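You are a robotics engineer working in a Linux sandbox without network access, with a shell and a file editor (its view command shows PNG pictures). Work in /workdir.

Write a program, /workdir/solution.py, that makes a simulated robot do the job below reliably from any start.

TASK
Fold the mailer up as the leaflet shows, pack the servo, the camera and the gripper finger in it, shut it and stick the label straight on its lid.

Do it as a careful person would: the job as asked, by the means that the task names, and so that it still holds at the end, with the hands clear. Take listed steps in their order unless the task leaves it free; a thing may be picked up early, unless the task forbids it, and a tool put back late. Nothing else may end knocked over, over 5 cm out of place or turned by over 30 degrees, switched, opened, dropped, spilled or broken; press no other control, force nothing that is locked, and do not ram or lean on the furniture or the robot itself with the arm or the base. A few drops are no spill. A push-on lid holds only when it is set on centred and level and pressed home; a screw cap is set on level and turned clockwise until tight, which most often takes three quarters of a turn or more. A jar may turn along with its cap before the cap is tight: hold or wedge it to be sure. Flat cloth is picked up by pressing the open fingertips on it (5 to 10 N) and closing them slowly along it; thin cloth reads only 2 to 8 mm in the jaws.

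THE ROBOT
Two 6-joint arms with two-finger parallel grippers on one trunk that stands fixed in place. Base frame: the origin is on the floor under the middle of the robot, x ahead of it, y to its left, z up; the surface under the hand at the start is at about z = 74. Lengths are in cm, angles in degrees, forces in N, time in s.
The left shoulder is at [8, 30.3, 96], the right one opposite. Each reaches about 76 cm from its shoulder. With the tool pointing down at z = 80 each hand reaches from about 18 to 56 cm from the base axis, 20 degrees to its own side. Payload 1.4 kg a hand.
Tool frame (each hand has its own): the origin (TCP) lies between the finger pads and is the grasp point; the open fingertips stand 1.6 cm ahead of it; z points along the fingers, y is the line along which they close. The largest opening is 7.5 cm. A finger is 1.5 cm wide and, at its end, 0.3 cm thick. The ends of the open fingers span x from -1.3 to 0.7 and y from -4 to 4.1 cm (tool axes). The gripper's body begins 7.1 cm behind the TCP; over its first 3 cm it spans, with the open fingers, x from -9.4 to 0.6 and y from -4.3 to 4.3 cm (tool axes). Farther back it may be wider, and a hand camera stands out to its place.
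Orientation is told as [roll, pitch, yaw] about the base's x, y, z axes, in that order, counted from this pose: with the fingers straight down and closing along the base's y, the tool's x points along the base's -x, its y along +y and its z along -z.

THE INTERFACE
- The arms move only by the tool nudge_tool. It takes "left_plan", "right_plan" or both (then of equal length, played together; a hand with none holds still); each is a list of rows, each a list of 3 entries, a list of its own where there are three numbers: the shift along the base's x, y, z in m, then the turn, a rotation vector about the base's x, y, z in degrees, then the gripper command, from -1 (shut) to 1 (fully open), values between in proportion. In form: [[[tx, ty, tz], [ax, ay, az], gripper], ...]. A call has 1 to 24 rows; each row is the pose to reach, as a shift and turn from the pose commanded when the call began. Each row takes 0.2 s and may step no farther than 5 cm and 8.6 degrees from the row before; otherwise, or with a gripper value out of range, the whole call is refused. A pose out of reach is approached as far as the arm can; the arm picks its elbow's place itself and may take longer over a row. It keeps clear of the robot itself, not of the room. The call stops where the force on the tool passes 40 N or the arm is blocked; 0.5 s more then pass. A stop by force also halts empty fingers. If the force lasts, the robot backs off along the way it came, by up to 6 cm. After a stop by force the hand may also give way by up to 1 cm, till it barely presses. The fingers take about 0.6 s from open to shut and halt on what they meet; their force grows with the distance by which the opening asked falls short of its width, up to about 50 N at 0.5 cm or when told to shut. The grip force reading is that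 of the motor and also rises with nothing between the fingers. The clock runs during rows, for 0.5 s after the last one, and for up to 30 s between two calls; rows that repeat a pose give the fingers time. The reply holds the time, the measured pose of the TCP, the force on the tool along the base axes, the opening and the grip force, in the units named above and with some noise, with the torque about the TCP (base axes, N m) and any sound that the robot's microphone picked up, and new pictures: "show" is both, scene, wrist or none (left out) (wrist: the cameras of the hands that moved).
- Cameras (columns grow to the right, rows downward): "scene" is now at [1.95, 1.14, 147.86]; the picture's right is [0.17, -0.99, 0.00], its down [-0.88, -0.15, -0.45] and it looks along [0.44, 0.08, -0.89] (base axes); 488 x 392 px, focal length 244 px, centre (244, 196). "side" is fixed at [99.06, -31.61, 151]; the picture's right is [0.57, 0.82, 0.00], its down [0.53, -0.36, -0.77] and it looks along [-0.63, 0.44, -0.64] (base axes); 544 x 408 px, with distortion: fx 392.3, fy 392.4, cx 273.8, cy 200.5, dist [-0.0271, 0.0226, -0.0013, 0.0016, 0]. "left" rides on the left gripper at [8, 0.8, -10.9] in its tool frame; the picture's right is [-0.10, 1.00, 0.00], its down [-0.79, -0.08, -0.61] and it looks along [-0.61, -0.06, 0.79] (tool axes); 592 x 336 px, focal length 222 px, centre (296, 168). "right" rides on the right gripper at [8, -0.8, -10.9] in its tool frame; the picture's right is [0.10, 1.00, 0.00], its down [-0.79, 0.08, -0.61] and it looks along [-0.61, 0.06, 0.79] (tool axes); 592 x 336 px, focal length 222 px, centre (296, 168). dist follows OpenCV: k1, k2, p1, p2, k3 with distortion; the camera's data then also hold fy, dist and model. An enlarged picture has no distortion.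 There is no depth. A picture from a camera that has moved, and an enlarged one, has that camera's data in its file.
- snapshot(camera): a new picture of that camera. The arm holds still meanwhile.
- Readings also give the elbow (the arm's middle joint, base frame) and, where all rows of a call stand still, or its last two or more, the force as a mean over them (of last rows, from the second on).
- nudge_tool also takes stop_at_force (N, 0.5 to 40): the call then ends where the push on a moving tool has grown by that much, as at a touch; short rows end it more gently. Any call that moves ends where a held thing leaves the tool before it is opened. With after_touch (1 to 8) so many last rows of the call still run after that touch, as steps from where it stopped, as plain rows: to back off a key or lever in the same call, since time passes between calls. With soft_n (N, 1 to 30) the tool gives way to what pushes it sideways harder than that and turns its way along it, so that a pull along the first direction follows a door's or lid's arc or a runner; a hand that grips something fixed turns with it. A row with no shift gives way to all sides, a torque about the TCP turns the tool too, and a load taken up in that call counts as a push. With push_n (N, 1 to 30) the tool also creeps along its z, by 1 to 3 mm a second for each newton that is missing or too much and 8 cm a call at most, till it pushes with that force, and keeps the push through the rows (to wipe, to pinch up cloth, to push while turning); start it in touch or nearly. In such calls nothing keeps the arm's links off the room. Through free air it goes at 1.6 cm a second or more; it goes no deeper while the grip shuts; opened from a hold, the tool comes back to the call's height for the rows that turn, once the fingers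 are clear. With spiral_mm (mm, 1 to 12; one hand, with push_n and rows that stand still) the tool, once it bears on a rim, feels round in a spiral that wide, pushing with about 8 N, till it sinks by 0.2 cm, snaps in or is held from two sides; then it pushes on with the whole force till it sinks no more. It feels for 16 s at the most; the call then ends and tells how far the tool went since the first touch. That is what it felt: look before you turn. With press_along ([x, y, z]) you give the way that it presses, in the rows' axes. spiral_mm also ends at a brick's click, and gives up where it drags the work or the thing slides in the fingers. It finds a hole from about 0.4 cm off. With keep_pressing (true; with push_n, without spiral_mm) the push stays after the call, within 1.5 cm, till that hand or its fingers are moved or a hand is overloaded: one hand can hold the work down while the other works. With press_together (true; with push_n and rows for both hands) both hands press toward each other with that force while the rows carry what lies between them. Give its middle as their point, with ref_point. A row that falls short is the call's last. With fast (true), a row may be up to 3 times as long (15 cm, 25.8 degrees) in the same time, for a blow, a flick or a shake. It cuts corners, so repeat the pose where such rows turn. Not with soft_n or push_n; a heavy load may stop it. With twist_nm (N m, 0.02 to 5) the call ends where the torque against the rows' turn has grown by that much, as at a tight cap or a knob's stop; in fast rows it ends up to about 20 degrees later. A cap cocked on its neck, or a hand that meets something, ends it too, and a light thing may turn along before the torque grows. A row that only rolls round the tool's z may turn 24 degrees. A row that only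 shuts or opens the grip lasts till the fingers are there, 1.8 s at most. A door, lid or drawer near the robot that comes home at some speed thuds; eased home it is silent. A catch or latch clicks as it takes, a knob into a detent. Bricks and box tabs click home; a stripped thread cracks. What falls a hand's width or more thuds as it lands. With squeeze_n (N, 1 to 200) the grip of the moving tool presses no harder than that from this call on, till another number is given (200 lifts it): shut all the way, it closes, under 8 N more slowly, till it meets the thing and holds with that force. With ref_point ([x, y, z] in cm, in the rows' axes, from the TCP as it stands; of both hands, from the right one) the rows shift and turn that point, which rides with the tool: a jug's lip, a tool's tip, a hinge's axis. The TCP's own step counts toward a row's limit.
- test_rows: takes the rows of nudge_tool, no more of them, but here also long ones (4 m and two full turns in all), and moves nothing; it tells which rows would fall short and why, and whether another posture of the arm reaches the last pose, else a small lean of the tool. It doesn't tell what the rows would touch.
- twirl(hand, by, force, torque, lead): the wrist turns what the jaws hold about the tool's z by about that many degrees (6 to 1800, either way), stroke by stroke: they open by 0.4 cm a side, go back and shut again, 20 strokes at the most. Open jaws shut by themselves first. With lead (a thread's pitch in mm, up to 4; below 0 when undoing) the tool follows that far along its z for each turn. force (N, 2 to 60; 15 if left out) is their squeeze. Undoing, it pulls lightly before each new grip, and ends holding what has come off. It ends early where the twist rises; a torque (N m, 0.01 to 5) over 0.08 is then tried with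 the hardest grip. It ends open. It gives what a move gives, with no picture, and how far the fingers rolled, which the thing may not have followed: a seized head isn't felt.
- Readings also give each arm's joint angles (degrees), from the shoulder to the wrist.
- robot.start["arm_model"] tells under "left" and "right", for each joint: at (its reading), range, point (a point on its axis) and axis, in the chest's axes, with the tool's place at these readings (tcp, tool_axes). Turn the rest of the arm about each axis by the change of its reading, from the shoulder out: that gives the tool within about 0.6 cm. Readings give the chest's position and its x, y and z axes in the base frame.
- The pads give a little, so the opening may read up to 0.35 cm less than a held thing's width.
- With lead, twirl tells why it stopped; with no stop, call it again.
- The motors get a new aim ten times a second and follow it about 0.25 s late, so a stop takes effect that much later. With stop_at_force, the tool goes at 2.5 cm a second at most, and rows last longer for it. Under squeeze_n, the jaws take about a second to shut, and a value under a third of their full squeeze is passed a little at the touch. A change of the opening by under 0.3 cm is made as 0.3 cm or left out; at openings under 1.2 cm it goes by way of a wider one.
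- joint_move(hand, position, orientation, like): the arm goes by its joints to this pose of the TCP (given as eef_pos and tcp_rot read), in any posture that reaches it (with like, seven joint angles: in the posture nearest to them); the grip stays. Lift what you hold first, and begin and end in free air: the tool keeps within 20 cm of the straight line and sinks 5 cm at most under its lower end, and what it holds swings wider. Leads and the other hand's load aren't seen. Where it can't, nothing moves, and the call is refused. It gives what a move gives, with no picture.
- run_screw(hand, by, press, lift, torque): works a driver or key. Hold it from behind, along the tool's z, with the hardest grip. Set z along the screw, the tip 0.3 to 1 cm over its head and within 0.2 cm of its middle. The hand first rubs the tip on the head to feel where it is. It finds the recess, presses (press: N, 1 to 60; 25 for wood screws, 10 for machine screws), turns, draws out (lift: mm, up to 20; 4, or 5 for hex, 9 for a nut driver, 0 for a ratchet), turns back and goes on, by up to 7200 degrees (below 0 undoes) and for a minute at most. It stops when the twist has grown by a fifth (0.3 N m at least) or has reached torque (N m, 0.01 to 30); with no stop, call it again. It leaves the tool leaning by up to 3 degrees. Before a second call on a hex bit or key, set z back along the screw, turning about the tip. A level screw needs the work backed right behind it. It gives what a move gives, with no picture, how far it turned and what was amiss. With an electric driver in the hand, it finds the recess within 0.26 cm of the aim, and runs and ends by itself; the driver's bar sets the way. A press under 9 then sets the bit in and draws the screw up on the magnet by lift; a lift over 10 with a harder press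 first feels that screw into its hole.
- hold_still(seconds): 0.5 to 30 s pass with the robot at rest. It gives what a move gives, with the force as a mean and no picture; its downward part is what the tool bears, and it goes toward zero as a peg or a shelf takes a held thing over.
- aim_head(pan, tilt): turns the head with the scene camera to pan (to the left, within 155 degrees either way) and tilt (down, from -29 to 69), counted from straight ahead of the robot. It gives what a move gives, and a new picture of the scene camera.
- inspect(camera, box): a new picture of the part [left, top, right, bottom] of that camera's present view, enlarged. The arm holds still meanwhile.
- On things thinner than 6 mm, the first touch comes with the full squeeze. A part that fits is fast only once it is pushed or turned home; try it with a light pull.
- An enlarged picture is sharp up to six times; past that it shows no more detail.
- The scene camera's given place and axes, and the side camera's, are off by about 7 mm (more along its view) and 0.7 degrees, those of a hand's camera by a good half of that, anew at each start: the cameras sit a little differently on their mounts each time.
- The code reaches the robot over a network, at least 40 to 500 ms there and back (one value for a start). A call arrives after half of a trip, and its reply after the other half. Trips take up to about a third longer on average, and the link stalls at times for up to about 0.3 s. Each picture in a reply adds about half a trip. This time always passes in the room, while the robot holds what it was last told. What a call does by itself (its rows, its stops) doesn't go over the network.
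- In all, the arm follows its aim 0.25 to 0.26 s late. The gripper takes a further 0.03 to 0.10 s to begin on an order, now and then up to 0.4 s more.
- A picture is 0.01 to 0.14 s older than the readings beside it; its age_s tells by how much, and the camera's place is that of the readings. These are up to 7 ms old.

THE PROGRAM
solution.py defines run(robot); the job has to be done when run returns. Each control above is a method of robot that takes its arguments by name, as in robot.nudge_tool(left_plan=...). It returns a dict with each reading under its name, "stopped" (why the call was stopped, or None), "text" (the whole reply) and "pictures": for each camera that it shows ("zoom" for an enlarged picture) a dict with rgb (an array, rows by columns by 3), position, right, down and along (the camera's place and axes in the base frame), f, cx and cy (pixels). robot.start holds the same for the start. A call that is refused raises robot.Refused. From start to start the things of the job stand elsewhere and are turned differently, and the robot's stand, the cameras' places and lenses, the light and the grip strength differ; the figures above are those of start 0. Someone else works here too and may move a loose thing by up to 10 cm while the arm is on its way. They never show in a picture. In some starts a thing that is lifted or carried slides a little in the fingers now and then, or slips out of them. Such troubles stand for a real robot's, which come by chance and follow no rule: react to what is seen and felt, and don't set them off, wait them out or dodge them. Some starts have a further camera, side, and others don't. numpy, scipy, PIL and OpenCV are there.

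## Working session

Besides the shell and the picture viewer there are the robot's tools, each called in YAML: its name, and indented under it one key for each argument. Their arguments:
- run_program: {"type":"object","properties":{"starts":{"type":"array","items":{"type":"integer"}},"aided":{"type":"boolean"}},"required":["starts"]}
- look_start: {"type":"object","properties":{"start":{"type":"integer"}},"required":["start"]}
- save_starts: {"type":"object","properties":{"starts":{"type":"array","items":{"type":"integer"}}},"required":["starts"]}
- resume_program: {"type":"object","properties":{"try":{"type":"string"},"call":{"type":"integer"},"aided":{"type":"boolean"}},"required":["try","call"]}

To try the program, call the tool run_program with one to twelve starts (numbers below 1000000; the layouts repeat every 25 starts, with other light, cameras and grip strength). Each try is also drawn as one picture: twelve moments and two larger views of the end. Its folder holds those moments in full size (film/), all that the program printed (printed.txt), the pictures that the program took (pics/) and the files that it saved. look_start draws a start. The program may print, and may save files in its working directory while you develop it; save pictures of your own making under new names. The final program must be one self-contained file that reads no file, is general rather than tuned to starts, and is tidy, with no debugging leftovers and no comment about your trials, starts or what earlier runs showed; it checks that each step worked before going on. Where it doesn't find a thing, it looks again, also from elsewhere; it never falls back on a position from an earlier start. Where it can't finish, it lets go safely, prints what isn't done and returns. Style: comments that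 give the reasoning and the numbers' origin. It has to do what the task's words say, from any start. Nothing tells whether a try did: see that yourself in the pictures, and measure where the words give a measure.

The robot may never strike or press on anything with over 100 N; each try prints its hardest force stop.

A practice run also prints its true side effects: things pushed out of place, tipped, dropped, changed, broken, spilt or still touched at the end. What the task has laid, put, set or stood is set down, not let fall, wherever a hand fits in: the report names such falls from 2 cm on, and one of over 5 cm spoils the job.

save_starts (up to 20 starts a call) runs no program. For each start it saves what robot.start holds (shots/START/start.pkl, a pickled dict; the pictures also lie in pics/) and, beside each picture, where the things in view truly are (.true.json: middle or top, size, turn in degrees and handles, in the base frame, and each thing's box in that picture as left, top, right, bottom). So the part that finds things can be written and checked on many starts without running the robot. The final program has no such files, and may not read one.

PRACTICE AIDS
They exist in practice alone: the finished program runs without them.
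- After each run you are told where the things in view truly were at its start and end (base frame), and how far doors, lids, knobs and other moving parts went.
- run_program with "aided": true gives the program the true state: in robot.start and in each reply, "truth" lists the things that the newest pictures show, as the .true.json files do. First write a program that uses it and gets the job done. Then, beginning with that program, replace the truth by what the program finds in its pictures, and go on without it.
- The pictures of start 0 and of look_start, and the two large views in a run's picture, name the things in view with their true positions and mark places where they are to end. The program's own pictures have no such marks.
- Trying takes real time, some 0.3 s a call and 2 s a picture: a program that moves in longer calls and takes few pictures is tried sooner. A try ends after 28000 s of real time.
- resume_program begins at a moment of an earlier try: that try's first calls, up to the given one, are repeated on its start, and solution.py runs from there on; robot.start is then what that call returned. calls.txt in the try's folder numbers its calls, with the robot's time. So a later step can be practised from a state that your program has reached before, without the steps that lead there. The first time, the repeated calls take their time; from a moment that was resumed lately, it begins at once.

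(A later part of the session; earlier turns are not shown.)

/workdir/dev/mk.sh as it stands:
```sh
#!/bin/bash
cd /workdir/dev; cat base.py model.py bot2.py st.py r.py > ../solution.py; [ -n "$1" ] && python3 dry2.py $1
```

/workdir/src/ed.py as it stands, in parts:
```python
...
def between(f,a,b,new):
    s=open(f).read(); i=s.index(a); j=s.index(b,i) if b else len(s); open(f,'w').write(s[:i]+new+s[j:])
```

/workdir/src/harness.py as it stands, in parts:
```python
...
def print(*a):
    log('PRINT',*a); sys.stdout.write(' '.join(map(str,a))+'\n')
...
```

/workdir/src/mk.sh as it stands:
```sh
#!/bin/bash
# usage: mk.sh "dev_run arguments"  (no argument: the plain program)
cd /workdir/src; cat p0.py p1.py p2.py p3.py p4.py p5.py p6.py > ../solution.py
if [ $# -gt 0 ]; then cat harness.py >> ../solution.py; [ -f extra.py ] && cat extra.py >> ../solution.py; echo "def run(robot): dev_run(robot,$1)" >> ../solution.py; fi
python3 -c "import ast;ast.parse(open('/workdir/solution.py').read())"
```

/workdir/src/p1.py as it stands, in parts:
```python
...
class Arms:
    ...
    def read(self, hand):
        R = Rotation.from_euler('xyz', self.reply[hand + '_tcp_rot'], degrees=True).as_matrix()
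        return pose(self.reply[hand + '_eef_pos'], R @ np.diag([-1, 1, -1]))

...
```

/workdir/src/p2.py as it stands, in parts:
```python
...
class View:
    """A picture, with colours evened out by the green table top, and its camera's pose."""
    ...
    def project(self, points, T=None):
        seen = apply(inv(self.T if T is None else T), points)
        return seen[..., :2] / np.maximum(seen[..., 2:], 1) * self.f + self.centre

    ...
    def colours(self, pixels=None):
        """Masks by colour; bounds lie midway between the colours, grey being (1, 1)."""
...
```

```bash
cd /workdir/src; cat /tmp/cast.py | head -50; cat ed.py; ls ../runs | tail -15; ls ../runs/119_start326/pics | head -30
```

```text
import glob,cv2,numpy as np,re
rows=[];seen=set()
for d in sorted(glob.glob('/workdir/runs/*_start*'))[::-1]:
    s=int(d.split('start')[1])
    if s in seen: continue
    got=False
    for cam in ('scene','left','right'):
        fs=sorted(glob.glob(d+f'/pics/00[0-9]_{cam}.png'))
        if not fs: continue
        f=fs[min(1,len(fs)-1)]
        rgb=cv2.GaussianBlur(cv2.imread(f)[:,:,::-1].astype(np.float32),(0,0),0.7)+4
        r,b,g=rgb[...,0]/rgb[...,1],rgb[...,2]/rgb[...,1],rgb[...,1]
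        m=(r*b<0.82)&(r<1.0)&(b<1.02)&(r>0.6)&(b>0.55)&(g>50)
        old=(r<0.92)&(r>0.72)&(b<0.97)&(b>0.76)&(g>50)
        if m.mean()>0.05: rows.append((s,cam,np.median(r[m]),np.median(b[m]),np.median(g[m]),m.mean(),old.mean())); got=True
    if got: seen.add(s)
import pickle; pickle.dump(rows,open('/tmp/cast.pkl','wb'))
A=np.array([r[2:] for r in rows]); print(len(rows),len(seen))
for i,n in enumerate(('red','blue','green')): print(n,np.round(np.percentile(A[:,i],[0,1,5,25,50,75,95,99,100]),3),A[:,i].std())
print('prod',np.round(np.percentile(A[:,0]*A[:,1],[0,1,5,25,50,75,95,99,100]),3))
for r in sorted(rows,key=lambda r:r[6]/r[5])[:14]: print(r[:2],np.round(r[2:],3))
def sub(f,a,b,n=1):
    s=open(f).read(); assert s.count(a)>=1,(f,a); assert n!=1 or s.count(a)==1,(f,a,s.count(a)); open(f,'w').write(s.replace(a,b))
def between(f,a,b,new):
    s=open(f).read(); i=s.index(a); j=s.index(b,i) if b else len(s); open(f,'w').write(s[:i]+new+s[j:])
116_start237
117_start237
118_start237
119_start326
119_start329
119_start330
119_start332
119_start334
119_start335
119_start338
119_start340
119_start342
119_start343
119_start345
119_start348
000_left.json
000_left.png
000_right.json
000_right.png
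000_scene.json
000_scene.png
000_side.json
000_side.png
002_scene.json
002_scene.png
003_zoom.json
003_zoom.png
004_left.json
004_left.png
004_right.json
004_right.png
005_left.json
005_left.png
005_right.json
005_right.png
007_left.json
007_left.png
007_right.json
007_right.png
008_left.json
008_left.png
008_right.json
008_right.png
010_left.json
010_left.png
```

```bash
cd /workdir/src; cat p5.py
```

```text
# ---------------------------------------------------------------- folding

# A crease springs back to a little over half of the angle that it was bent by, and takes
# 2 to 4 N at a panel's edge. The pushes below are these forces along the panel's arc.
PALM = vec(0.6, 0, -7.1)    # where the gripper's body meets the root of the fingers
GENTLY = dict(step=0.5, swing=4, ramp=1.5)
FRONT_LEAN = 6              # outward, of the front wall once it has sprung back


def each(part, value):
    return {f'{h} {part}': value for h in HANDS}


def prying(crease, radius, along, across, room=1.8):
    """Four moves that lift a flat panel to 42 degrees, as waypoints for side_of_finger.

    No finger gets under flat card. So one corner of its tip presses on the card's edge, with the force `along`.
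    The finger then rocks onto its other corner, whereby friction lifts the edge by 0.4 cm, and twists
    that corner under it. From there on it is a wedge, against a crease that takes the force `across`;
    the steeper the panel, the less it bears along its length before the wedge slides.
    """
    def raised_by(angle):
        bend = across * min(1, angle / 15)
        press = min(along, across * cos(angle - 5) / max(0.01, sin(angle - 5)))
        push = press * cos(angle) + bend * sin(angle), bend * cos(angle) - press * sin(angle)
        return crease + (radius - 0.1) * cos(angle), (radius + 0.2) * sin(angle), push, 22, 12

    edge = crease + radius
    return ([(edge + room, 1.2, (0, 0), -2, -10), (edge + room, 0, (0, -3), -2, -10),
             (edge + 0.3, 0, (2, -3), -2, -10), (edge, 0, (along, -3), -2, -10)],
            [(edge, 0, (along, -3), 22, -10), (edge, 0, (along, -3), 22, -10), (edge - 0.1, 0, (along, -3), 22, 12)],
            [raised_by(angle) for angle in range(0, 22, 3)], [raised_by(angle) for angle in range(24, 43, 3)])


class Folder(Dragger):
    """Folds the blank into an open box."""

    hold = {}    # the hand that holds the half-folded box, with its aim

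    def pinch(self, hand, goal, least=0.1):
        """Shuts the fingers and checks that there is card between them; card reads 0.2."""
        self.go(**{hand: goal}, hold=2)
        self.check_grip(hand, least)

    def check_grip(self, hand, least=0.1):
        if self.arms.gap(hand) < least:
            raise Failed(f'the {hand} hand has no card between its fingers')

    def check_bent(self, least, *names):
        for name in names:
            if self.folds[name] < least:
                raise Failed(f'the {name} stands at only {self.folds[name]:.0f} degrees')

    def check_follows(self, *hands, most=2.2):
        for hand in hands:
            if norm(self.arms.miss(hand)) > most:
                raise Failed(f'the {hand} hand is held up')

    def bears(self, hand):
        """Whether the hand meets half the push that it is to give; if not, it has slipped off."""
        push = self.arms.aim[hand].push
        return -self.arms.force(hand) @ push > 0.5 * push @ push

    def against(self, hand, path, holder, share=0.8, **how):
        """The other hand holds the mailer, and leans against a share of the push, or its soft arm would give way."""
        leaning = [holder.but(push=holder.push - share * a.push * [1, 1, 0]) for a in path]
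        self.go(**{hand: path, OTHER[hand]: leaning}, **how)

    def stretch(self, hand, u, v, easy):
        """By how much a hand must lean at a point farther than `easy` from its shoulder: a stretched arm follows badly."""
        return np.clip(2.2 * (norm(self.from_shoulder(hand, apply(self.M, [SIDE[hand] * u, v, 0]))) - easy), 0, 20)

    def holder(self, hand, u, v, z=CARD, push=0, out=30):
        """Shut fingertips on the flat card, at u to this hand's side."""
        return self.at([SIDE[hand] * u, v, z], lean(hand, out, self.stretch(hand, u, v, 42 + out / 6)), 0, [0, 0, -push])

    def side_of_finger(self, hand, v, u, z, push=(0, 0), near=None, twist=0, gap=3, out=16):
        """The outer finger's pad at u to this hand's side, pushing (inward, upward).

        The lean outward keeps the other finger off the card. With a twist, the pad's nearer corner leads.
        """
        s = SIDE[hand]
        near = self.stretch(hand, 14, v, 42) if near is None else near
        R = turn(Z, -s * twist) @ lean(hand, out, near)
        return self.at([s * u, v, z + 0.6 * abs(sin(near))], R, gap, [-s * push[0], 0, push[1]],
                       vec(0, s * np.sign(R[0, 1]) * gap / 2, 1.6))

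    def bend_inner_walls(self):
        """Squeezes the blank between its two ends, so that friction lifts them, and bends them to 40 degrees.

        The hard squeeze also keeps the crease beside theirs straight. While both ends are held,
        at 21 degrees, the blank is set on its place.
        """
        def edge(h, u, *more):
            # Once a wall is up, the inner finger would get behind it too, and bend it too far; so the fingers shut.
            shut = self.folds.get(f'{h} inner', 0) > 12
            return self.side_of_finger(h, 0, u + 0.3 * shut, *more, gap=2 * (not shut), out=8)

        def arc(angle):
            across = min(3.5, angle / 8)
            push = 11 * cos(angle) + across * sin(angle), -11 * sin(angle) + across * cos(angle)
            return 17 + 6.6 * cos(angle), 6.8 * sin(angle), push

        def lift(move):
            move([(25.4, 1.2)])
            move([(25.4, 0, (0, -2.5))], step=0.4)
            move([(23.9, 0, (2, -2.5)), (23.6, 0, (11, -2))], step=0.5, ramp=1.5)
            move(map(arc, range(3, 22, 3)), step=0.5)
            if move is squeeze:
                self.M = self.work
                move([arc(21)], step=1, swing=2)
            move(map(arc, (24, 27, 30, 34, 38, 42, 46, 50)), step=0.5)
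            move([(22.3, 4.6, (2, 0)), (25.4, 4)], step=1)

        def alone(waypoints, **how):
            self.against(hand, [edge(hand, *w) for w in waypoints], self.holder(other, 4, 0, push=press), **how)

        squeeze = partial(self.both, edge)
        loose = each('inner', (0, 60))
        self.approach(lambda: {h: [edge(h, 25.4, 12), edge(h, 25.4, 3)] for h in HANDS}, loose, step=4.5)
        if max(self.folds[name] for name in loose) < 8:
            lift(squeeze)
            self.folds.update(each('inner', 22))
            self.look(loose)
        # Squeezed in a row, one wall bends more than the other: so each is finished while the blank is held.
        for hand, other in OTHER.items():
            name = f'{hand} inner'
            if self.folds[name] > 34:
                self.go(**{hand: edge(hand, 25.4, 10)})
                continue
            press = 20 if self.folds[name] < 9 else 9
            self.go(**{hand: [edge(hand, 25.4, 10), edge(hand, 25.4, 10), edge(hand, 25.4, 1.5)],
                       other: [edge(other, 22, 11), self.holder(other, 4, 0, 9), self.holder(other, 4, 0, 1.5)]}, step=4.5)
            self.go(**{other: [self.holder(other, 4, 0, push=2), self.holder(other, 4, 0, push=press)]}, step=0.6, ramp=3)
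            if self.folds[name] < 9:
                lift(alone)
            alone([(25.4, 0.4), (23.6, 0.5, (1.5, 0)), (22.6, 2.4, (2.5, 0.5)), (20.6, 3.8, (3, 0.5)),
                   (18.6, 4.4, (3, 0)), (17.4, 4.5, (3, 0))], step=1, hold=1)
            alone([(20.5, 4.4, (1.5, 0)), (23, 4), (25, 5)], step=1.5)
            self.folds[name] = 40
            self.go(**{hand: edge(hand, 25, 10), other: [self.holder(other, 4, 0), self.holder(other, 4, 0, 10)]}, ramp=5)
        self.look(loose)
        self.check_bent(26, *loose)

    def front_edge(self, reach, z, push=(0, 0), out=0, twist=0, gap=3):
        """Like side_of_finger, for the right hand's nearer finger before the front wall, beside its notch."""
        R = turn(Z, twist) @ turn(V, out) @ lean('right', 0, 7 + 3 * gap, 90)
        return self.at([2.4, -reach, z + 0.6 * abs(sin(out))], R, gap, [0, *push], vec(0, -np.sign(R[1, 1]) * gap / 2, 1.6))

    def lift_front_wall(self):
        """The left hand presses the floor down while the right one pries the front wall up."""
        def holder(z=CARD, push=0):
            return self.holder('left', 2.5, 3, z, push, out=35)

        def against(waypoints, **how):
            self.against('right', [self.front_edge(*w) for w in waypoints], holder(push=17), 0.6, **how)

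        for along in (7.5, 9, 8, None):
            self.approach(lambda: dict(left=holder(10), right=self.front_edge(13.5, 12)), {'front': (0, 90)})
            if self.folds['front'] > 7:
                return
            if along:
                self.go(left=holder(1.5), right=[self.front_edge(14.2, z) for z in (8, 1.2)])
                self.go(left=[holder(push=2), holder(push=17)], step=0.5, ramp=3)
                for waypoints in prying(6.15, 6.65, along, 4, 1.3):
                    against(waypoints, **GENTLY)
                against([(11.6, 4.4, (2, 0), 22, 12), (14.2, 3.8, (0, 0), 10)], step=1, ramp=3)
                self.go(left=holder(), ramp=5)
        raise Failed('the front wall does not lift')

    def raise_front_wall(self):
        """The left hand presses the floor down; the right one gets under the front wall and bends it far over."""
        def holder(z=CARD, push=0):
            return self.holder('left', 2.5 + 0.25 * far, 3, z, push)

        def behind(angle, push):
            normal = vec(0, sin(angle), cos(angle))
            point = vec(np.interp(angle, [60, 110], [2.2, 4.5]), -6.15 - 5.6 * cos(angle), 0.14 + 5.6 * sin(angle))
            R = lean('right', np.interp(angle, [60, 110], [0, 25]), np.interp(angle, [60, 150], [7, 3]), 90)
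            return self.at(point - 0.45 * normal, R, 0, push * normal)

        def against(path, **how):
            self.against('right', path, holder(push=16), 0.7, **how)

        edge = partial(self.front_edge, gap=0)
        loose, far = {'front': (0, 90)}, max(0, self.M[0, 3] - 40)
        if self.folds['front'] < 50:
            self.go(left=holder(1.5), right=[edge(14, 8), edge(14, 1.5)])
            self.go(left=[holder(push=2), holder(push=16)], right=edge(13.7, 0, (0, -1)), step=0.5, ramp=3)
            against([edge(13, 0, (3, -1)), edge(12.7, 0.9, (5, 0.5)), edge(11.7, 2.5, (4.5, 1.5)),
                     edge(10.4, 3.8, (4, 1.5))], step=0.7)
            # It has to rest nearly upright, or its ears stand too high for the side walls to roll over them.
            # From 130 degrees on the ears bear on the flat card, and it takes more force.
            against([behind(a, f) for a, f in ((65, 3.3), (90, 3.7), (115, 4.2), (135, 6), (150, 11), (170, 13))],
                    step=1.2, hold=2)
            against([behind(a, f) for a, f in ((155, 4), (135, 2.5), (110, 1), (90, 0), (72, 0))], step=2)
            self.folds.update(each('front ear', -33), front=90 - FRONT_LEAN)
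        self.go(right=self.at([9, -10, 12], lean('right', 20, 5, 90), 0), left=[holder(), holder(10)], ramp=5)
        self.look(loose)
        self.check_bent(50, 'front')
        self.folds['front'] = 90 - FRONT_LEAN

    def clamp(self, hand, gap, push=(0, 0, 0)):
        """Astride the front wall."""
        point = vec(SIDE[hand] * 6, -6.15 - 5.3 * sin(FRONT_LEAN), 0.14 + 5.3 * cos(FRONT_LEAN))
        return self.at(point, lean(hand, 22, FRONT_LEAN, 90), gap, push, TCP)

    def take_front_wall(self, hand, meanwhile=dict):
        """Grips the front wall, and by it moves the mailer to where the hands reach all of it."""
        self.approach(lambda: {hand: self.clamp(hand, 4.5).but(back=7), **meanwhile()})
        self.go(**{hand: self.clamp(hand, 4.5)})
        self.pinch(hand, self.clamp(hand, 0))
        self.M = self.fold_place
        self.go(**{hand: self.clamp(hand, 0)}, **meanwhile(), step=1.2, swing=2, hold=1)
        self.go(**{hand: self.clamp(hand, 0, -13 * Z)}, ramp=3, trim=0.6)

    def leave_front_wall(self, hand):
        self.go(**{hand: self.clamp(hand, 0)}, ramp=4)
        self.go(**{hand: self.clamp(hand, 2.5)}, hold=1)
        self.go(**{hand: self.clamp(hand, 2.5).but(back=7)})

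    def centre_blank(self, loose=None):
        """Looks at the half-folded mailer, and brings it back if it has been moved."""
        self.look(loose)
        if max(np.divide(apart(self.M, self.fold_place), (2.5, 6))) > 1:
            self.park()
            hand = 'left' if self.M[1, 3] > 0 else 'right'
            self.take_front_wall(hand)
            self.leave_front_wall(hand)
            self.look(loose)

    def fold_front_ear(self, hand):
        """The other hand holds the front wall while this one swings its ear round against it."""
        other, s = OTHER[hand], SIDE[hand]

        def behind(angle, push=0, off=0.9):
            wall = self.M @ about(vec(0, -6.15, 0.14), U, FRONT_LEAN)
            along, normal = vec(s * cos(angle), sin(angle), 0), vec(-s * sin(angle), cos(angle), 0)
            R = lean(hand, np.interp(angle, [0, 90, 170], [32, 30, 20]), np.interp(angle, [0, 90, 160], [0, -5, -10]),
                     np.interp(angle, [60, 140], [90, 0]))
            return aim(wall, vec(s * 9.49, -6.15, 3.6) + 4 * along - off * normal, R, 0, push * normal)

        def before(back):
            """Clear of the ear, which raising the wall has bent outward by up to 45 degrees."""
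            return behind(0, off=6.3).but(-s * self.M[:3, 0], back)

        def against(path, **how):
            self.against(hand, path, self.clamp(other, 0, -13 * Z), **how)

        self.take_front_wall(other, lambda: {hand: before(10)})
        self.look()
        against([before(7), before(0)])
        against([behind(a, np.interp(a, [0, 12, 170], [1, 2, 2.5])) for a in range(0, 169, 12)], step=1.5, hold=2)
        self.check_follows(hand)
        against([behind(a, f) for a, f in ((165, 2), (150, 1.5), (135, 1), (120, 0.6), (105, 0), (90, 0))], step=2)
        self.folds[f'{hand} front ear'] = 92
        self.go(**{hand: [behind(90, off=1.4), behind(90, off=1.4).but(back=9)], other: self.clamp(other, 0)}, ramp=4)
        self.leave_front_wall(other)

    def fold_back_ear(self, hand):
        """Lifts a back ear by friction, then gets under it and lays it over on the back wall."""
        other, name = OTHER[hand], f'{hand} back ear'

        def holder(z=CARD, push=0):
            return self.holder(other, 2.5, 5, z, push, out=18)

        def shut(u, z, push=(0, 0), out=13):
            return edge(u, z, push, gap=0, out=out)

        def behind(angle, push):
            return shut(9.49 + 4.3 * cos(angle) + 0.5 * sin(angle), 0.14 + 4.3 * sin(angle) - 0.5 * cos(angle),
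                        (push * sin(angle), push * cos(angle)), np.interp(angle, [45, 110], [13, 20]))

        def against(path, **how):
            self.against(hand, path, holder(push=press), **how)

        edge = partial(self.side_of_finger, hand, 9)
        loose, press = {name: (0, 110)}, 15
        self.centre_blank()
        self.both(lambda h: self.at([SIDE[h] * 16, -2, 14], lean(h, 12, 0, 20), 2), [()], step=4.5, swing=8)
        self.approach(lambda: {hand: edge(17.5, 11), other: self.holder(other, 9, 5, 12, out=18)}, loose)
        if self.folds[name] < 70:
            self.go(**{hand: [edge(16.8, 8), edge(16.8, 1.2)], other: [holder(10), holder(1.5)]})
            self.go(**{other: [holder(push=2), holder(push=press)]}, step=0.5, ramp=3)
            for along in (6, 8, 7) if self.folds[name] < 12 else ():
                *first, last = ([edge(*w) for w in waypoints] for waypoints in prying(9.49, 5.55, along, 2))
                for path in first:
                    against(path, **GENTLY)
                lifted = self.bears(hand)
                against(last, **GENTLY)
                against([edge(14.3, 4, (1, 0), 22, 12), edge(17, 3.3)], step=1, ramp=3)
                if lifted:
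                    break
            press = 9
            against([shut(16.7, 3), shut(16.5, 0.2)], step=1.5, ramp=3)
            against([shut(15, 0.3, (1.5, 0)), shut(14.4, 1.3, (2, 0.3)), shut(13.3, 2.4, (1.8, 0.5)),
                     shut(11.8, 3.6, (1.8, 0.4))], step=0.7)
            against([behind(a, 2 + (a - 90) / 160) for a in (90, 110, 130, 150, 162, 172)], step=1, hold=2)
            against([behind(a, f) for a, f in ((160, 2), (140, 1.3), (120, 0.7), (100, 0), (80, 0))], step=2)
            self.folds[name] = 90
            self.go(**{hand: [shut(13, 11), shut(20, 12)],
                       other: [holder(), holder(10), self.holder(other, 12, 3, 12, out=18)]}, ramp=5)
            self.look(loose)
        self.check_bent(70, name)

    def back_ear(self, hand, wall, attitude, gap, push=0):
        """Astride a back ear, with the back wall at the angle `wall`; at attitude 90 along the wall's normal."""
        frame = self.M @ about(vec(0, 6.15, 0.14), U, wall)
        return aim(frame, [SIDE[hand] * 9.45, 10.3, 3.95], lean(hand, 0, attitude - 90), gap, tip=TCP).but(push=-push * Z)

    def raise_back_wall(self):
        """Raises the back wall by its ears, the right hand halfway and the left one fully; the left holds on."""
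        def take(hand, wall, attitude):
            self.go(**{hand: self.back_ear(hand, wall, attitude, 3.5)})
            self.pinch(hand, self.back_ear(hand, wall, attitude, 0))

        def hover(hand, wall, attitude):
            return self.back_ear(hand, wall, attitude + 8, 3.5).but(back=5)

        def aside(hand):
            return self.at([SIDE[hand] * 19, -3, 14], lean(hand, 15, 15), 3.5)

        self.both(aside, [()], step=4)
        self.centre_blank({'back': (0, 70)})
        self.both(aside, [()], step=4)
        helped = self.folds['back'] < 25
        if helped:
            # Leaning by more than 41 degrees, the right hand's camera would meet the front wall.
            start, attitude = self.folds['back'], 89 + min(12, self.stretch('right', 9.45, 9.5, 45))
            half = 41 + 90 - attitude
            self.approach(lambda: dict(right=hover('right', start, attitude)))
            take('right', start, attitude)
            self.go(right=[self.back_ear('right', a, attitude, 0, 4) for a in np.linspace(start, half, 6)[1:]], step=1.5)
            self.folds['back'] = half
            self.look({'back': (12, 60)})
        half = self.folds['back']
        self.go(left=hover('left', half, 49))
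        take('left', half, 49)
        if helped:
            self.go(right=Aim(self.arms.true('right'), 3), left=self.back_ear('left', half, 49, 0, 4), hold=1)
            self.go(right=[self.back_ear('right', half, 70, 3.5).but(back=6), aside('right')])
        self.go(left=[self.back_ear('left', a, 49, 0, 5) for a in np.linspace(half, 92, 6)[1:]], step=1.5)
        hold = self.back_ear('left', 92, 49, 0, 12)
        # Only an upright back wall keeps the side wall from leaning in and turning the ears with it.
        for _ in range(4):
            self.go(left=hold, ramp=3)
            self.check_grip('left')
            self.folds['back'] = 90
            self.look({'back': (66, 108)})
            if abs(self.folds['back'] - 89) < 2.5:
                break
            back = self.M @ about(vec(0, 6.15, 0.14), U, 90 - self.folds['back']) @ inv(self.M)
            hold = Aim(back @ hold.T, 0, hold.push, TCP)
        self.hold = dict(left=hold)

    def raise_side_wall(self, hand):
        """Pulls an outer wall up by its inner wall; let go, it rests at about 40 degrees."""
        s = SIDE[hand]

        def inner(wall, slope, gap, push=0, beyond=0):
            radius = 3.9 + beyond
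            R = lean(hand, 90 - slope)
            R = turn(R[:, 1] * np.sign(R[0, 1]), 30) @ R
            point = s * (9.83 + 7.4 * cos(wall) + radius * cos(slope)), -1.5, 0.15 + 7.4 * sin(wall) + radius * sin(slope)
            return self.at(point, R, gap, [-s * push * sin(wall), 0, push * cos(wall)])

        # The lower finger comes down 2 cm beyond the inner wall's edge, and then goes under it.
        outward = s * self.M[:3, 0]
        self.approach(lambda: {hand: inner(0, 65, 5, beyond=7).but(2.5 * outward)}, {f'{hand} wall': (0, 50)})
        if self.folds[f'{hand} wall'] < 22:
            self.go(**{hand: [inner(0, 60, 5).but(3 * outward), inner(0, 58, 5, beyond=-0.8)]}, step=2)
            self.pinch(hand, inner(0, 62, 0, beyond=-0.5))
            self.go(**{hand: [inner(w, a, 0, 2.5, -0.5) for w, a in ((20, 70), (45, 82), (62, 92), (76, 100))]},
                    step=1.5)
            self.go(**{hand: inner(79, 106, 0, 3.5, -0.5)}, hold=2, trim=1)
            self.check_grip(hand)
            self.go(**{hand: inner(48, 85, 0)}, step=1.5)
            self.go(**{hand: inner(48, 85, 3)})
            self.folds.update({f'{hand} wall': 38, f'{hand} inner': 39})
        self.go(**{hand: inner(48, 85, 3, beyond=5)})

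    def roll_inner_wall(self, hand):
        """One finger pushes the outer wall up while the other rolls the inner wall over the ears."""
        s = SIDE[hand]

        def tips(inside, outside, push=(0, 0), v=2.8, near=45):
            span, middle = np.subtract(outside, inside), np.add(outside, inside) / 2
            R = lean(hand, -heading(span))
            R = turn(R[:, 1] * np.sign(R[0, 1]), near) @ R
            return self.at([s * middle[0], v, middle[1]], R, min(7.5, norm(span)), [-s * push[0], 0, push[1]])

        def rolled(angle, outside, push):
            return tips((9.5 + 4.3 * cos(angle) + 0.2 * sin(angle), 6.9 + 4.3 * sin(angle) - 0.2 * cos(angle)),
                        outside, push)

        self.go(**{hand: [tips((19.5, 16), (22, 15.5), v=1, near=35), tips((19.5, 8), (22, 7.3))]})
        self.go(**{hand: [tips((15.8, 7.8), (20.5, 5), (0.5, 0)), tips((12.7, 8.4), (17.6, 4.6), (1, 0.5)),
                          tips((10.8, 9.3), (15.9, 5.7), (1.5, 0.7))]}, step=1.5)
        self.folds.update({f'{hand} wall': 80, f'{hand} inner': 60})
        self.go(**{hand: tips((9, 9.4), (14.2, 5.7), (2, -0.5))}, step=1.5)
        self.go(**{hand: tips((6.8, 9.2), (11.6, 5.4), (2.5, -1))}, step=1.5)
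        for waypoint in ((160, (10.4, 4.6), (3, -2)), (180, (10, 4.2), (3, -3)), (200, (10, 3.8), (3, -3)),
                         (220, (10, 3.3), (3, -3)), (240, (10, 3), (2.5, -4)), (255, (10, 2.8), (2, -4))):
            self.go(**{hand: rolled(*waypoint)}, step=1, hold=1)
            self.check_follows(hand)
        self.folds.update({f'{hand} wall': 90, f'{hand} rim': 90, f'{hand} inner': 90})

    def seat_inner_wall(self, hand):
        """The palm presses the wall's top down, with the fingers shut on it, till the tabs click home."""
        s, other = SIDE[hand], OTHER[hand]

        def palm(z, gap, push, near=54):
            return self.at([s * 9.5, -3.2, z], lean(hand, 0, near), gap, [-s, 0, -push], PALM)

        def move(waypoints, squeeze, **how):
            with suppress(Stopped):
                self.go(**{hand: [palm(*w) for w in waypoints]}, ramp=3, options=dict(squeeze_n=squeeze), **how)

        def rock():
            move([(7.3, 0, 21, near) for near in (54, 49, 59, 54)], 13, swing=3)

        def press_open():
            move([(7.2, 1.25, 22), (7.2, 1.25, 29)], 13, hold=3)

        self.arms.heard = ''
        self.go(**{hand: palm(7.3, 1.7, 10, 52)}, step=0.5, hold=1)
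        # The squeeze brings the tabs over their slots, but its friction holds the card up; so squeeze and press take turns.
        for _ in range(10):
            rock()
            if self.arms.gap(hand) > 1.4:
                press_open()
            else:
                move([(7.3, 0, 8)], 16, hold=2)
                move([(7.2, 0, 29)], 5, hold=3)
            if 'click' in self.arms.heard:
                # At the click the wall's top is still some degrees high.
                rock()
                press_open()
                break
            # The other hand yields, since what it forces on the box may bind the inner wall.
            self.go(**{other: Aim(self.arms.true(other), 0)}, ramp=6)
        self.go(**{hand: palm(7.5, 2.5, 0)}, ramp=5, options=dict(squeeze_n=200))
        if 'click' not in self.arms.heard:
            raise Failed(f'the {hand} wall\'s tabs did not click home')
        self.folds.update({'front': 90, f'{hand} front ear': 90, f'{hand} back ear': 90})

    def fold_side(self, hand):
        """Folds a side wall, with new attempts if need be, while the other hand keeps its hold."""
        for _ in range(3):
            try:
                self.go(**self.hold, ramp=4)
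                self.check_grip(OTHER[hand])
                self.raise_side_wall(hand)
                self.roll_inner_wall(hand)
                return self.seat_inner_wall(hand)
            except Failed as trouble:
                print(f'Trouble with the {hand} wall: {trouble}.')
                # The wall springs open, and would wedge between fingers that are not wide apart.
                now = Aim(self.arms.true(hand), 7.5)
                self.go(**{hand: now}, **self.hold, hold=3, ramp=6, options=dict(squeeze_n=200))
                self.go(**{hand: [now.but(up * Z + SIDE[hand] * out * self.M[:3, 0]) for out, up in ((1, 4), (3, 8), (7, 11))]})
                self.look({f'{hand} wall': (0, 90), f'{hand} inner': (30, 120)})
        raise Failed(f'the {hand} wall is not locked')

    def side_wall(self, hand, gap, push=0, z=4.5, v=-1):
        return self.at([SIDE[hand] * 9.5, v, z], lean(hand, 0, 25), gap, [0, 0, -push], TCP)

    def change_holder(self):
        """The right hand takes over holding the box, by the wall that it has just locked."""
        self.go(right=self.side_wall('right', 2.5))
        self.pinch('right', self.side_wall('right', 0), 0.6)
        self.go(right=self.side_wall('right', 0, 10), left=self.hold['left'].but(push=(0, 0, 0)), ramp=4)
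        self.hold = dict(right=self.arms.aim['right'])
        self.go(left=self.arms.aim['left'].but(gap=2.5), hold=1)
        self.go(left=[self.arms.aim['left'].but(shift=6.5 * Z), self.at([-20, -3, 14], lean('left', 15, 25), 3.5)])

    def hold_right_wall(self):
        if not self.arms.aim['right'].push.any():
            self.approach(lambda: dict(right=self.side_wall('right', 3.5, z=11, v=-4)))
            self.go(right=self.side_wall('right', 3.5))
            self.pinch('right', self.side_wall('right', 0), 0.6)
            self.hold = dict(right=self.side_wall('right', 0, 10))

    def box_place(self):
        """The lid is shut best a little farther from the robot than the walls are folded."""
        return flat(42.5, np.clip(self.M[1, 3], 0.5, 2), -89)

    def slide_box(self):
        """Both hands, astride the side walls, slide the box to its place."""
        self.go(left=self.side_wall('left', 2.5), right=self.side_wall('right', 0), ramp=4)
        self.pinch('left', self.side_wall('left', 0), 0.6)
        self.check_grip('right', 0.6)
        self.M = self.box_place()
        self.both(self.side_wall, [(0,)], step=1.2, swing=2)
        self.both(self.side_wall, [(0,)], trim=0.8, hold=1)
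        self.both(self.side_wall, [(3,)], hold=1)
        self.both(self.side_wall, [(3, 0, 12, -4.5)])

    def centre_box(self):
        """Looks at the open box, and slides it back if it has been moved."""
        self.park()
        self.look()
        if max(np.divide(apart(self.M, self.box_place()), (2.5, 4.5))) > 1:
            self.approach(lambda: {h: self.side_wall(h, 3.5, z=12, v=-4.5) for h in HANDS}, step=4.5, swing=8)
            self.both(self.side_wall, [(3.5,)])
            self.slide_box()
            self.park()
            self.look()
```

```bash
cd /workdir/src; python3 - <<'E'
from ed import *
between('p2.py',"        rgb = cv2.GaussianBlur(picture['rgb']","    def project(self, points, T=None):",'''        rgb = cv2.GaussianBlur(picture['rgb'].astype(np.float32), (0, 0), 0.7) + 4
        red, green, blue = rgb[..., 0] / rgb[..., 1], rgb[..., 1], rgb[..., 2] / rgb[..., 1]
        # In neutral light the top has 0.83 of its green in red and 0.86 in blue; card 1.2 and 0.75.
        # A warm or cool cast trades red for blue, but hardly changes their product.
        top = (np.abs(red * blue - 0.72) < 0.11) & (red < 1.35 * blue) & (blue < 1.4 * red) & (green > 50)
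        own = 0.83, 0.86, 130
        for _ in range(2):
            if top.mean() > 0.02:
                own = [np.median(channel[top]) for channel in (red, blue, green)]
                top = (np.abs(red / own[0] - 1) < 0.11) & (np.abs(blue / own[1] - 1) < 0.11) & (green > 50)
        # What is too bright for the camera comes out white, whatever the cast.
        blown = rgb.min(2) > 250
        self.red, self.blue = np.where(blown, 1, red * 0.83 / own[0]), np.where(blown, 1, blue * 0.86 / own[1])
        self.light = green / own[2]

''')
E
./mk.sh; cat > /tmp/wb.py <<'E'
import sys,glob,json,cv2,numpy as np,random,importlib.util
sys.path.insert(0,'/workdir'); import solution as S
old={}
exec(open('/workdir/src_bak_119/p0.py').read()+open('/workdir/src_bak_119/p1.py').read()+open('/workdir/src_bak_119/p2.py').read(),old)
fs=glob.glob('/workdir/runs/11[59]_*/pics/*.png'); random.seed(1); random.shuffle(fs)
fs=[f for f in fs if 'side' not in f][:900]
out=[]
for f in fs:
    rgb=cv2.imread(f)[:,:,::-1]
    p=dict(rgb=rgb,position=[0,0,0],right=[1,0,0],down=[0,1,0],along=[0,0,1],f=1,cx=0,cy=0)
    a,b=old['View'](p),S.View(p)
    out.append((f,np.median(b.red/a.red),np.median(b.blue/a.blue),np.median(b.light/a.light),b.colours()['table'].mean(),a.colours()['table'].mean(),b.red.dtype))
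A=np.array([o[1:6] for o in out])
print(out[0][-1])
for i in range(3): print(np.round(np.percentile(A[:,i],[0,1,5,50,95,99,100]),3))
for o in sorted(out,key=lambda o:-abs(np.array(o[1:4])-1).max())[:25]: print(o[0][14:],np.round(o[1:6],3))
E
python3 /tmp/wb.py
```

```text
float32
[0.865 0.99  0.999 1.    1.    1.    1.002]
[0.99  0.999 1.    1.    1.    1.001 1.084]
[0.818 0.971 0.999 1.    1.003 1.006 1.095]
115_start296/pics/473_left.png [0.99  0.99  0.818 0.541 0.542]
119_start326/pics/010_right.png [8.650e-01 1.061e+00 8.220e-01 2.880e-01 1.000e-03]
119_start326/pics/007_right.png [0.87  1.069 0.825 0.257 0.   ]
119_start326/pics/028_right.png [8.650e-01 1.061e+00 8.390e-01 2.880e-01 1.000e-03]
119_start326/pics/040_right.png [0.871 1.072 0.947 0.364 0.004]
119_start326/pics/044_right.png [0.875 1.083 0.958 0.165 0.004]
119_start326/pics/008_right.png [0.875 1.084 0.971 0.164 0.004]
119_start326/pics/005_right.png [0.882 1.084 1.095 0.203 0.004]
115_start296/pics/429_left.png [0.988 0.992 0.94  0.361 0.36 ]
119_start340/pics/325_left.png [0.998 0.998 0.953 0.541 0.541]
119_start340/pics/309_left.png [0.998 0.998 0.965 0.605 0.605]
119_start340/pics/352_left.png [0.998 0.999 0.978 0.454 0.454]
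115_start296/pics/007_left.png [0.988 0.993 0.979 0.377 0.375]
115_start296/pics/010_left.png [0.994 0.996 0.982 0.259 0.258]
119_start329/pics/381_left.png [1.002 1.001 0.986 0.317 0.317]
115_start296/pics/186_zoom.png [1.    1.    1.014 0.478 0.478]
115_start256/pics/008_right.png [1.    1.    1.012 0.189 0.189]
119_start329/pics/383_left.png [1.001 1.001 0.989 0.413 0.413]
119_start340/pics/078_left.png [0.996 0.997 0.989 0.26  0.26 ]
119_start340/pics/023_left.png [0.998 0.999 0.99  0.507 0.507]
119_start332/pics/002_scene.png [0.999 1.    1.009 0.136 0.136]
119_start340/pics/021_left.png [0.998 0.999 0.991 0.476 0.476]
115_start241/pics/063_right.png [0.998 0.999 1.009 0.341 0.34 ]
115_start241/pics/004_right.png [0.999 1.    1.008 0.332 0.332]
119_start334/pics/000_scene.png [1.    1.    1.008 0.174 0.174]
```

```bash
cd /workdir; grep -rl "test_rows" --include=*.py --include=*.txt . | head -20; grep -h -B3 -A12 "would meet" runs/119_start338/log.txt | cut -c1-600 | head -80
```

```text
./dev/e17.py
./runs/085_start9/calls.txt
./runs/085_start9/solution.py
./runs/023_start9/calls.txt
./runs/023_start9/solution.py
./runs/086_start9/calls.txt
./runs/086_start9/solution.py
385 LOOK [ 42.6   0.9 -87.3] err [ 0.  -0.1 -0.3] n 157  
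386   l[-13.1,6.1,15.1] e[0,0,0] F[0,1,1] g3.51 r[13.1,6.0,15.0] e[0,-0.1,-0.1] F[1,1,0] g3.51  
387   l[-13.1,6.1,14.8] e[0,-0.1,-0.3] F[0,0,1] g0.21 r[13.1,6.0,14.8] e[0,-0.2,-0.3] F[0,0,1] g0.21  
390   l[-8.8,2.8,13.6] e[0,0,0] F[-1,-2,0] g0.21 r[8.7,2.6,13.7] e[0,0,0] F[0,0,0] g0.21  Lw=92 Rw=92 left hand out of reach, approached as far as the arm can: row 17 (row 17: the arm would meet the other arm; sh
FAILED Stopped('a move ended early: out of reach')
391   l[-8.9,2.8,13.4] e[-0.1,0,-0.1] F[0,1,0] g1.40  Lw=84 
392   r[8.8,2.6,13.7] e[0.1,0,-0.1] F[1,0,0] g1.40  Rw=85 
393   l[-9.5,-0.9,16.8] e[-0.7,-0.4,-0.5] F[0,1,0] g1.43  MAI(40.7,1.2,0.1,-79) SER(38.7,6.0,1.2,9) CAM(41.3,-3.3,1.2,11) GRI(41.3,1.1,1.2,11) Lw=81 Rw=80 
394   l[-8.9,-0.5,23.3] e[-0.1,0,0] F[0,1,-1] g1.40  Lw=48 
395   r[8.6,-0.8,17.4] e[0.1,-0.1,0] F[-1,1,0] g1.40  MAI(39.9,2.3,0.1,-82) SER(38.1,7.2,1.2,6) CAM(40.2,-2.3,1.2,8) GRI(40.5,2.2,1.2,8) Rw=50 
396   r[8.5,-0.7,23.4] e[0,-0.1,-0.1] F[0,0,-1] g1.40  
397   l[-37.8,-15.8,25.8] e[0,0,-0.2] F[0,-1,-1] g00 r[38.1,-19.7,25.9] e[0.1,-0.2,-0.1] F[0,-2,-1] g00  
=== 15,0 bending the wings call 397 t 669 02:10:42
398   l[-21.0,2.0,22.1] e[0,0,0.1] F[0,-4,-1] g3.51 r[20.9,2.0,21.9] e[-0.1,0,-0.1] F[-1,-4,-1] g3.51  
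399   l[-17.8,6.1,20.3] e[0,0,0] F[0,-2,-1] g3.51 r[17.8,6.2,20.2] e[0,0,-0.1] F[1,-4,-1] g3.51  
400 LOOK [ 39.9   2.3 -81.8] err [-0.  -0.   0.2] n 132 moved 
```

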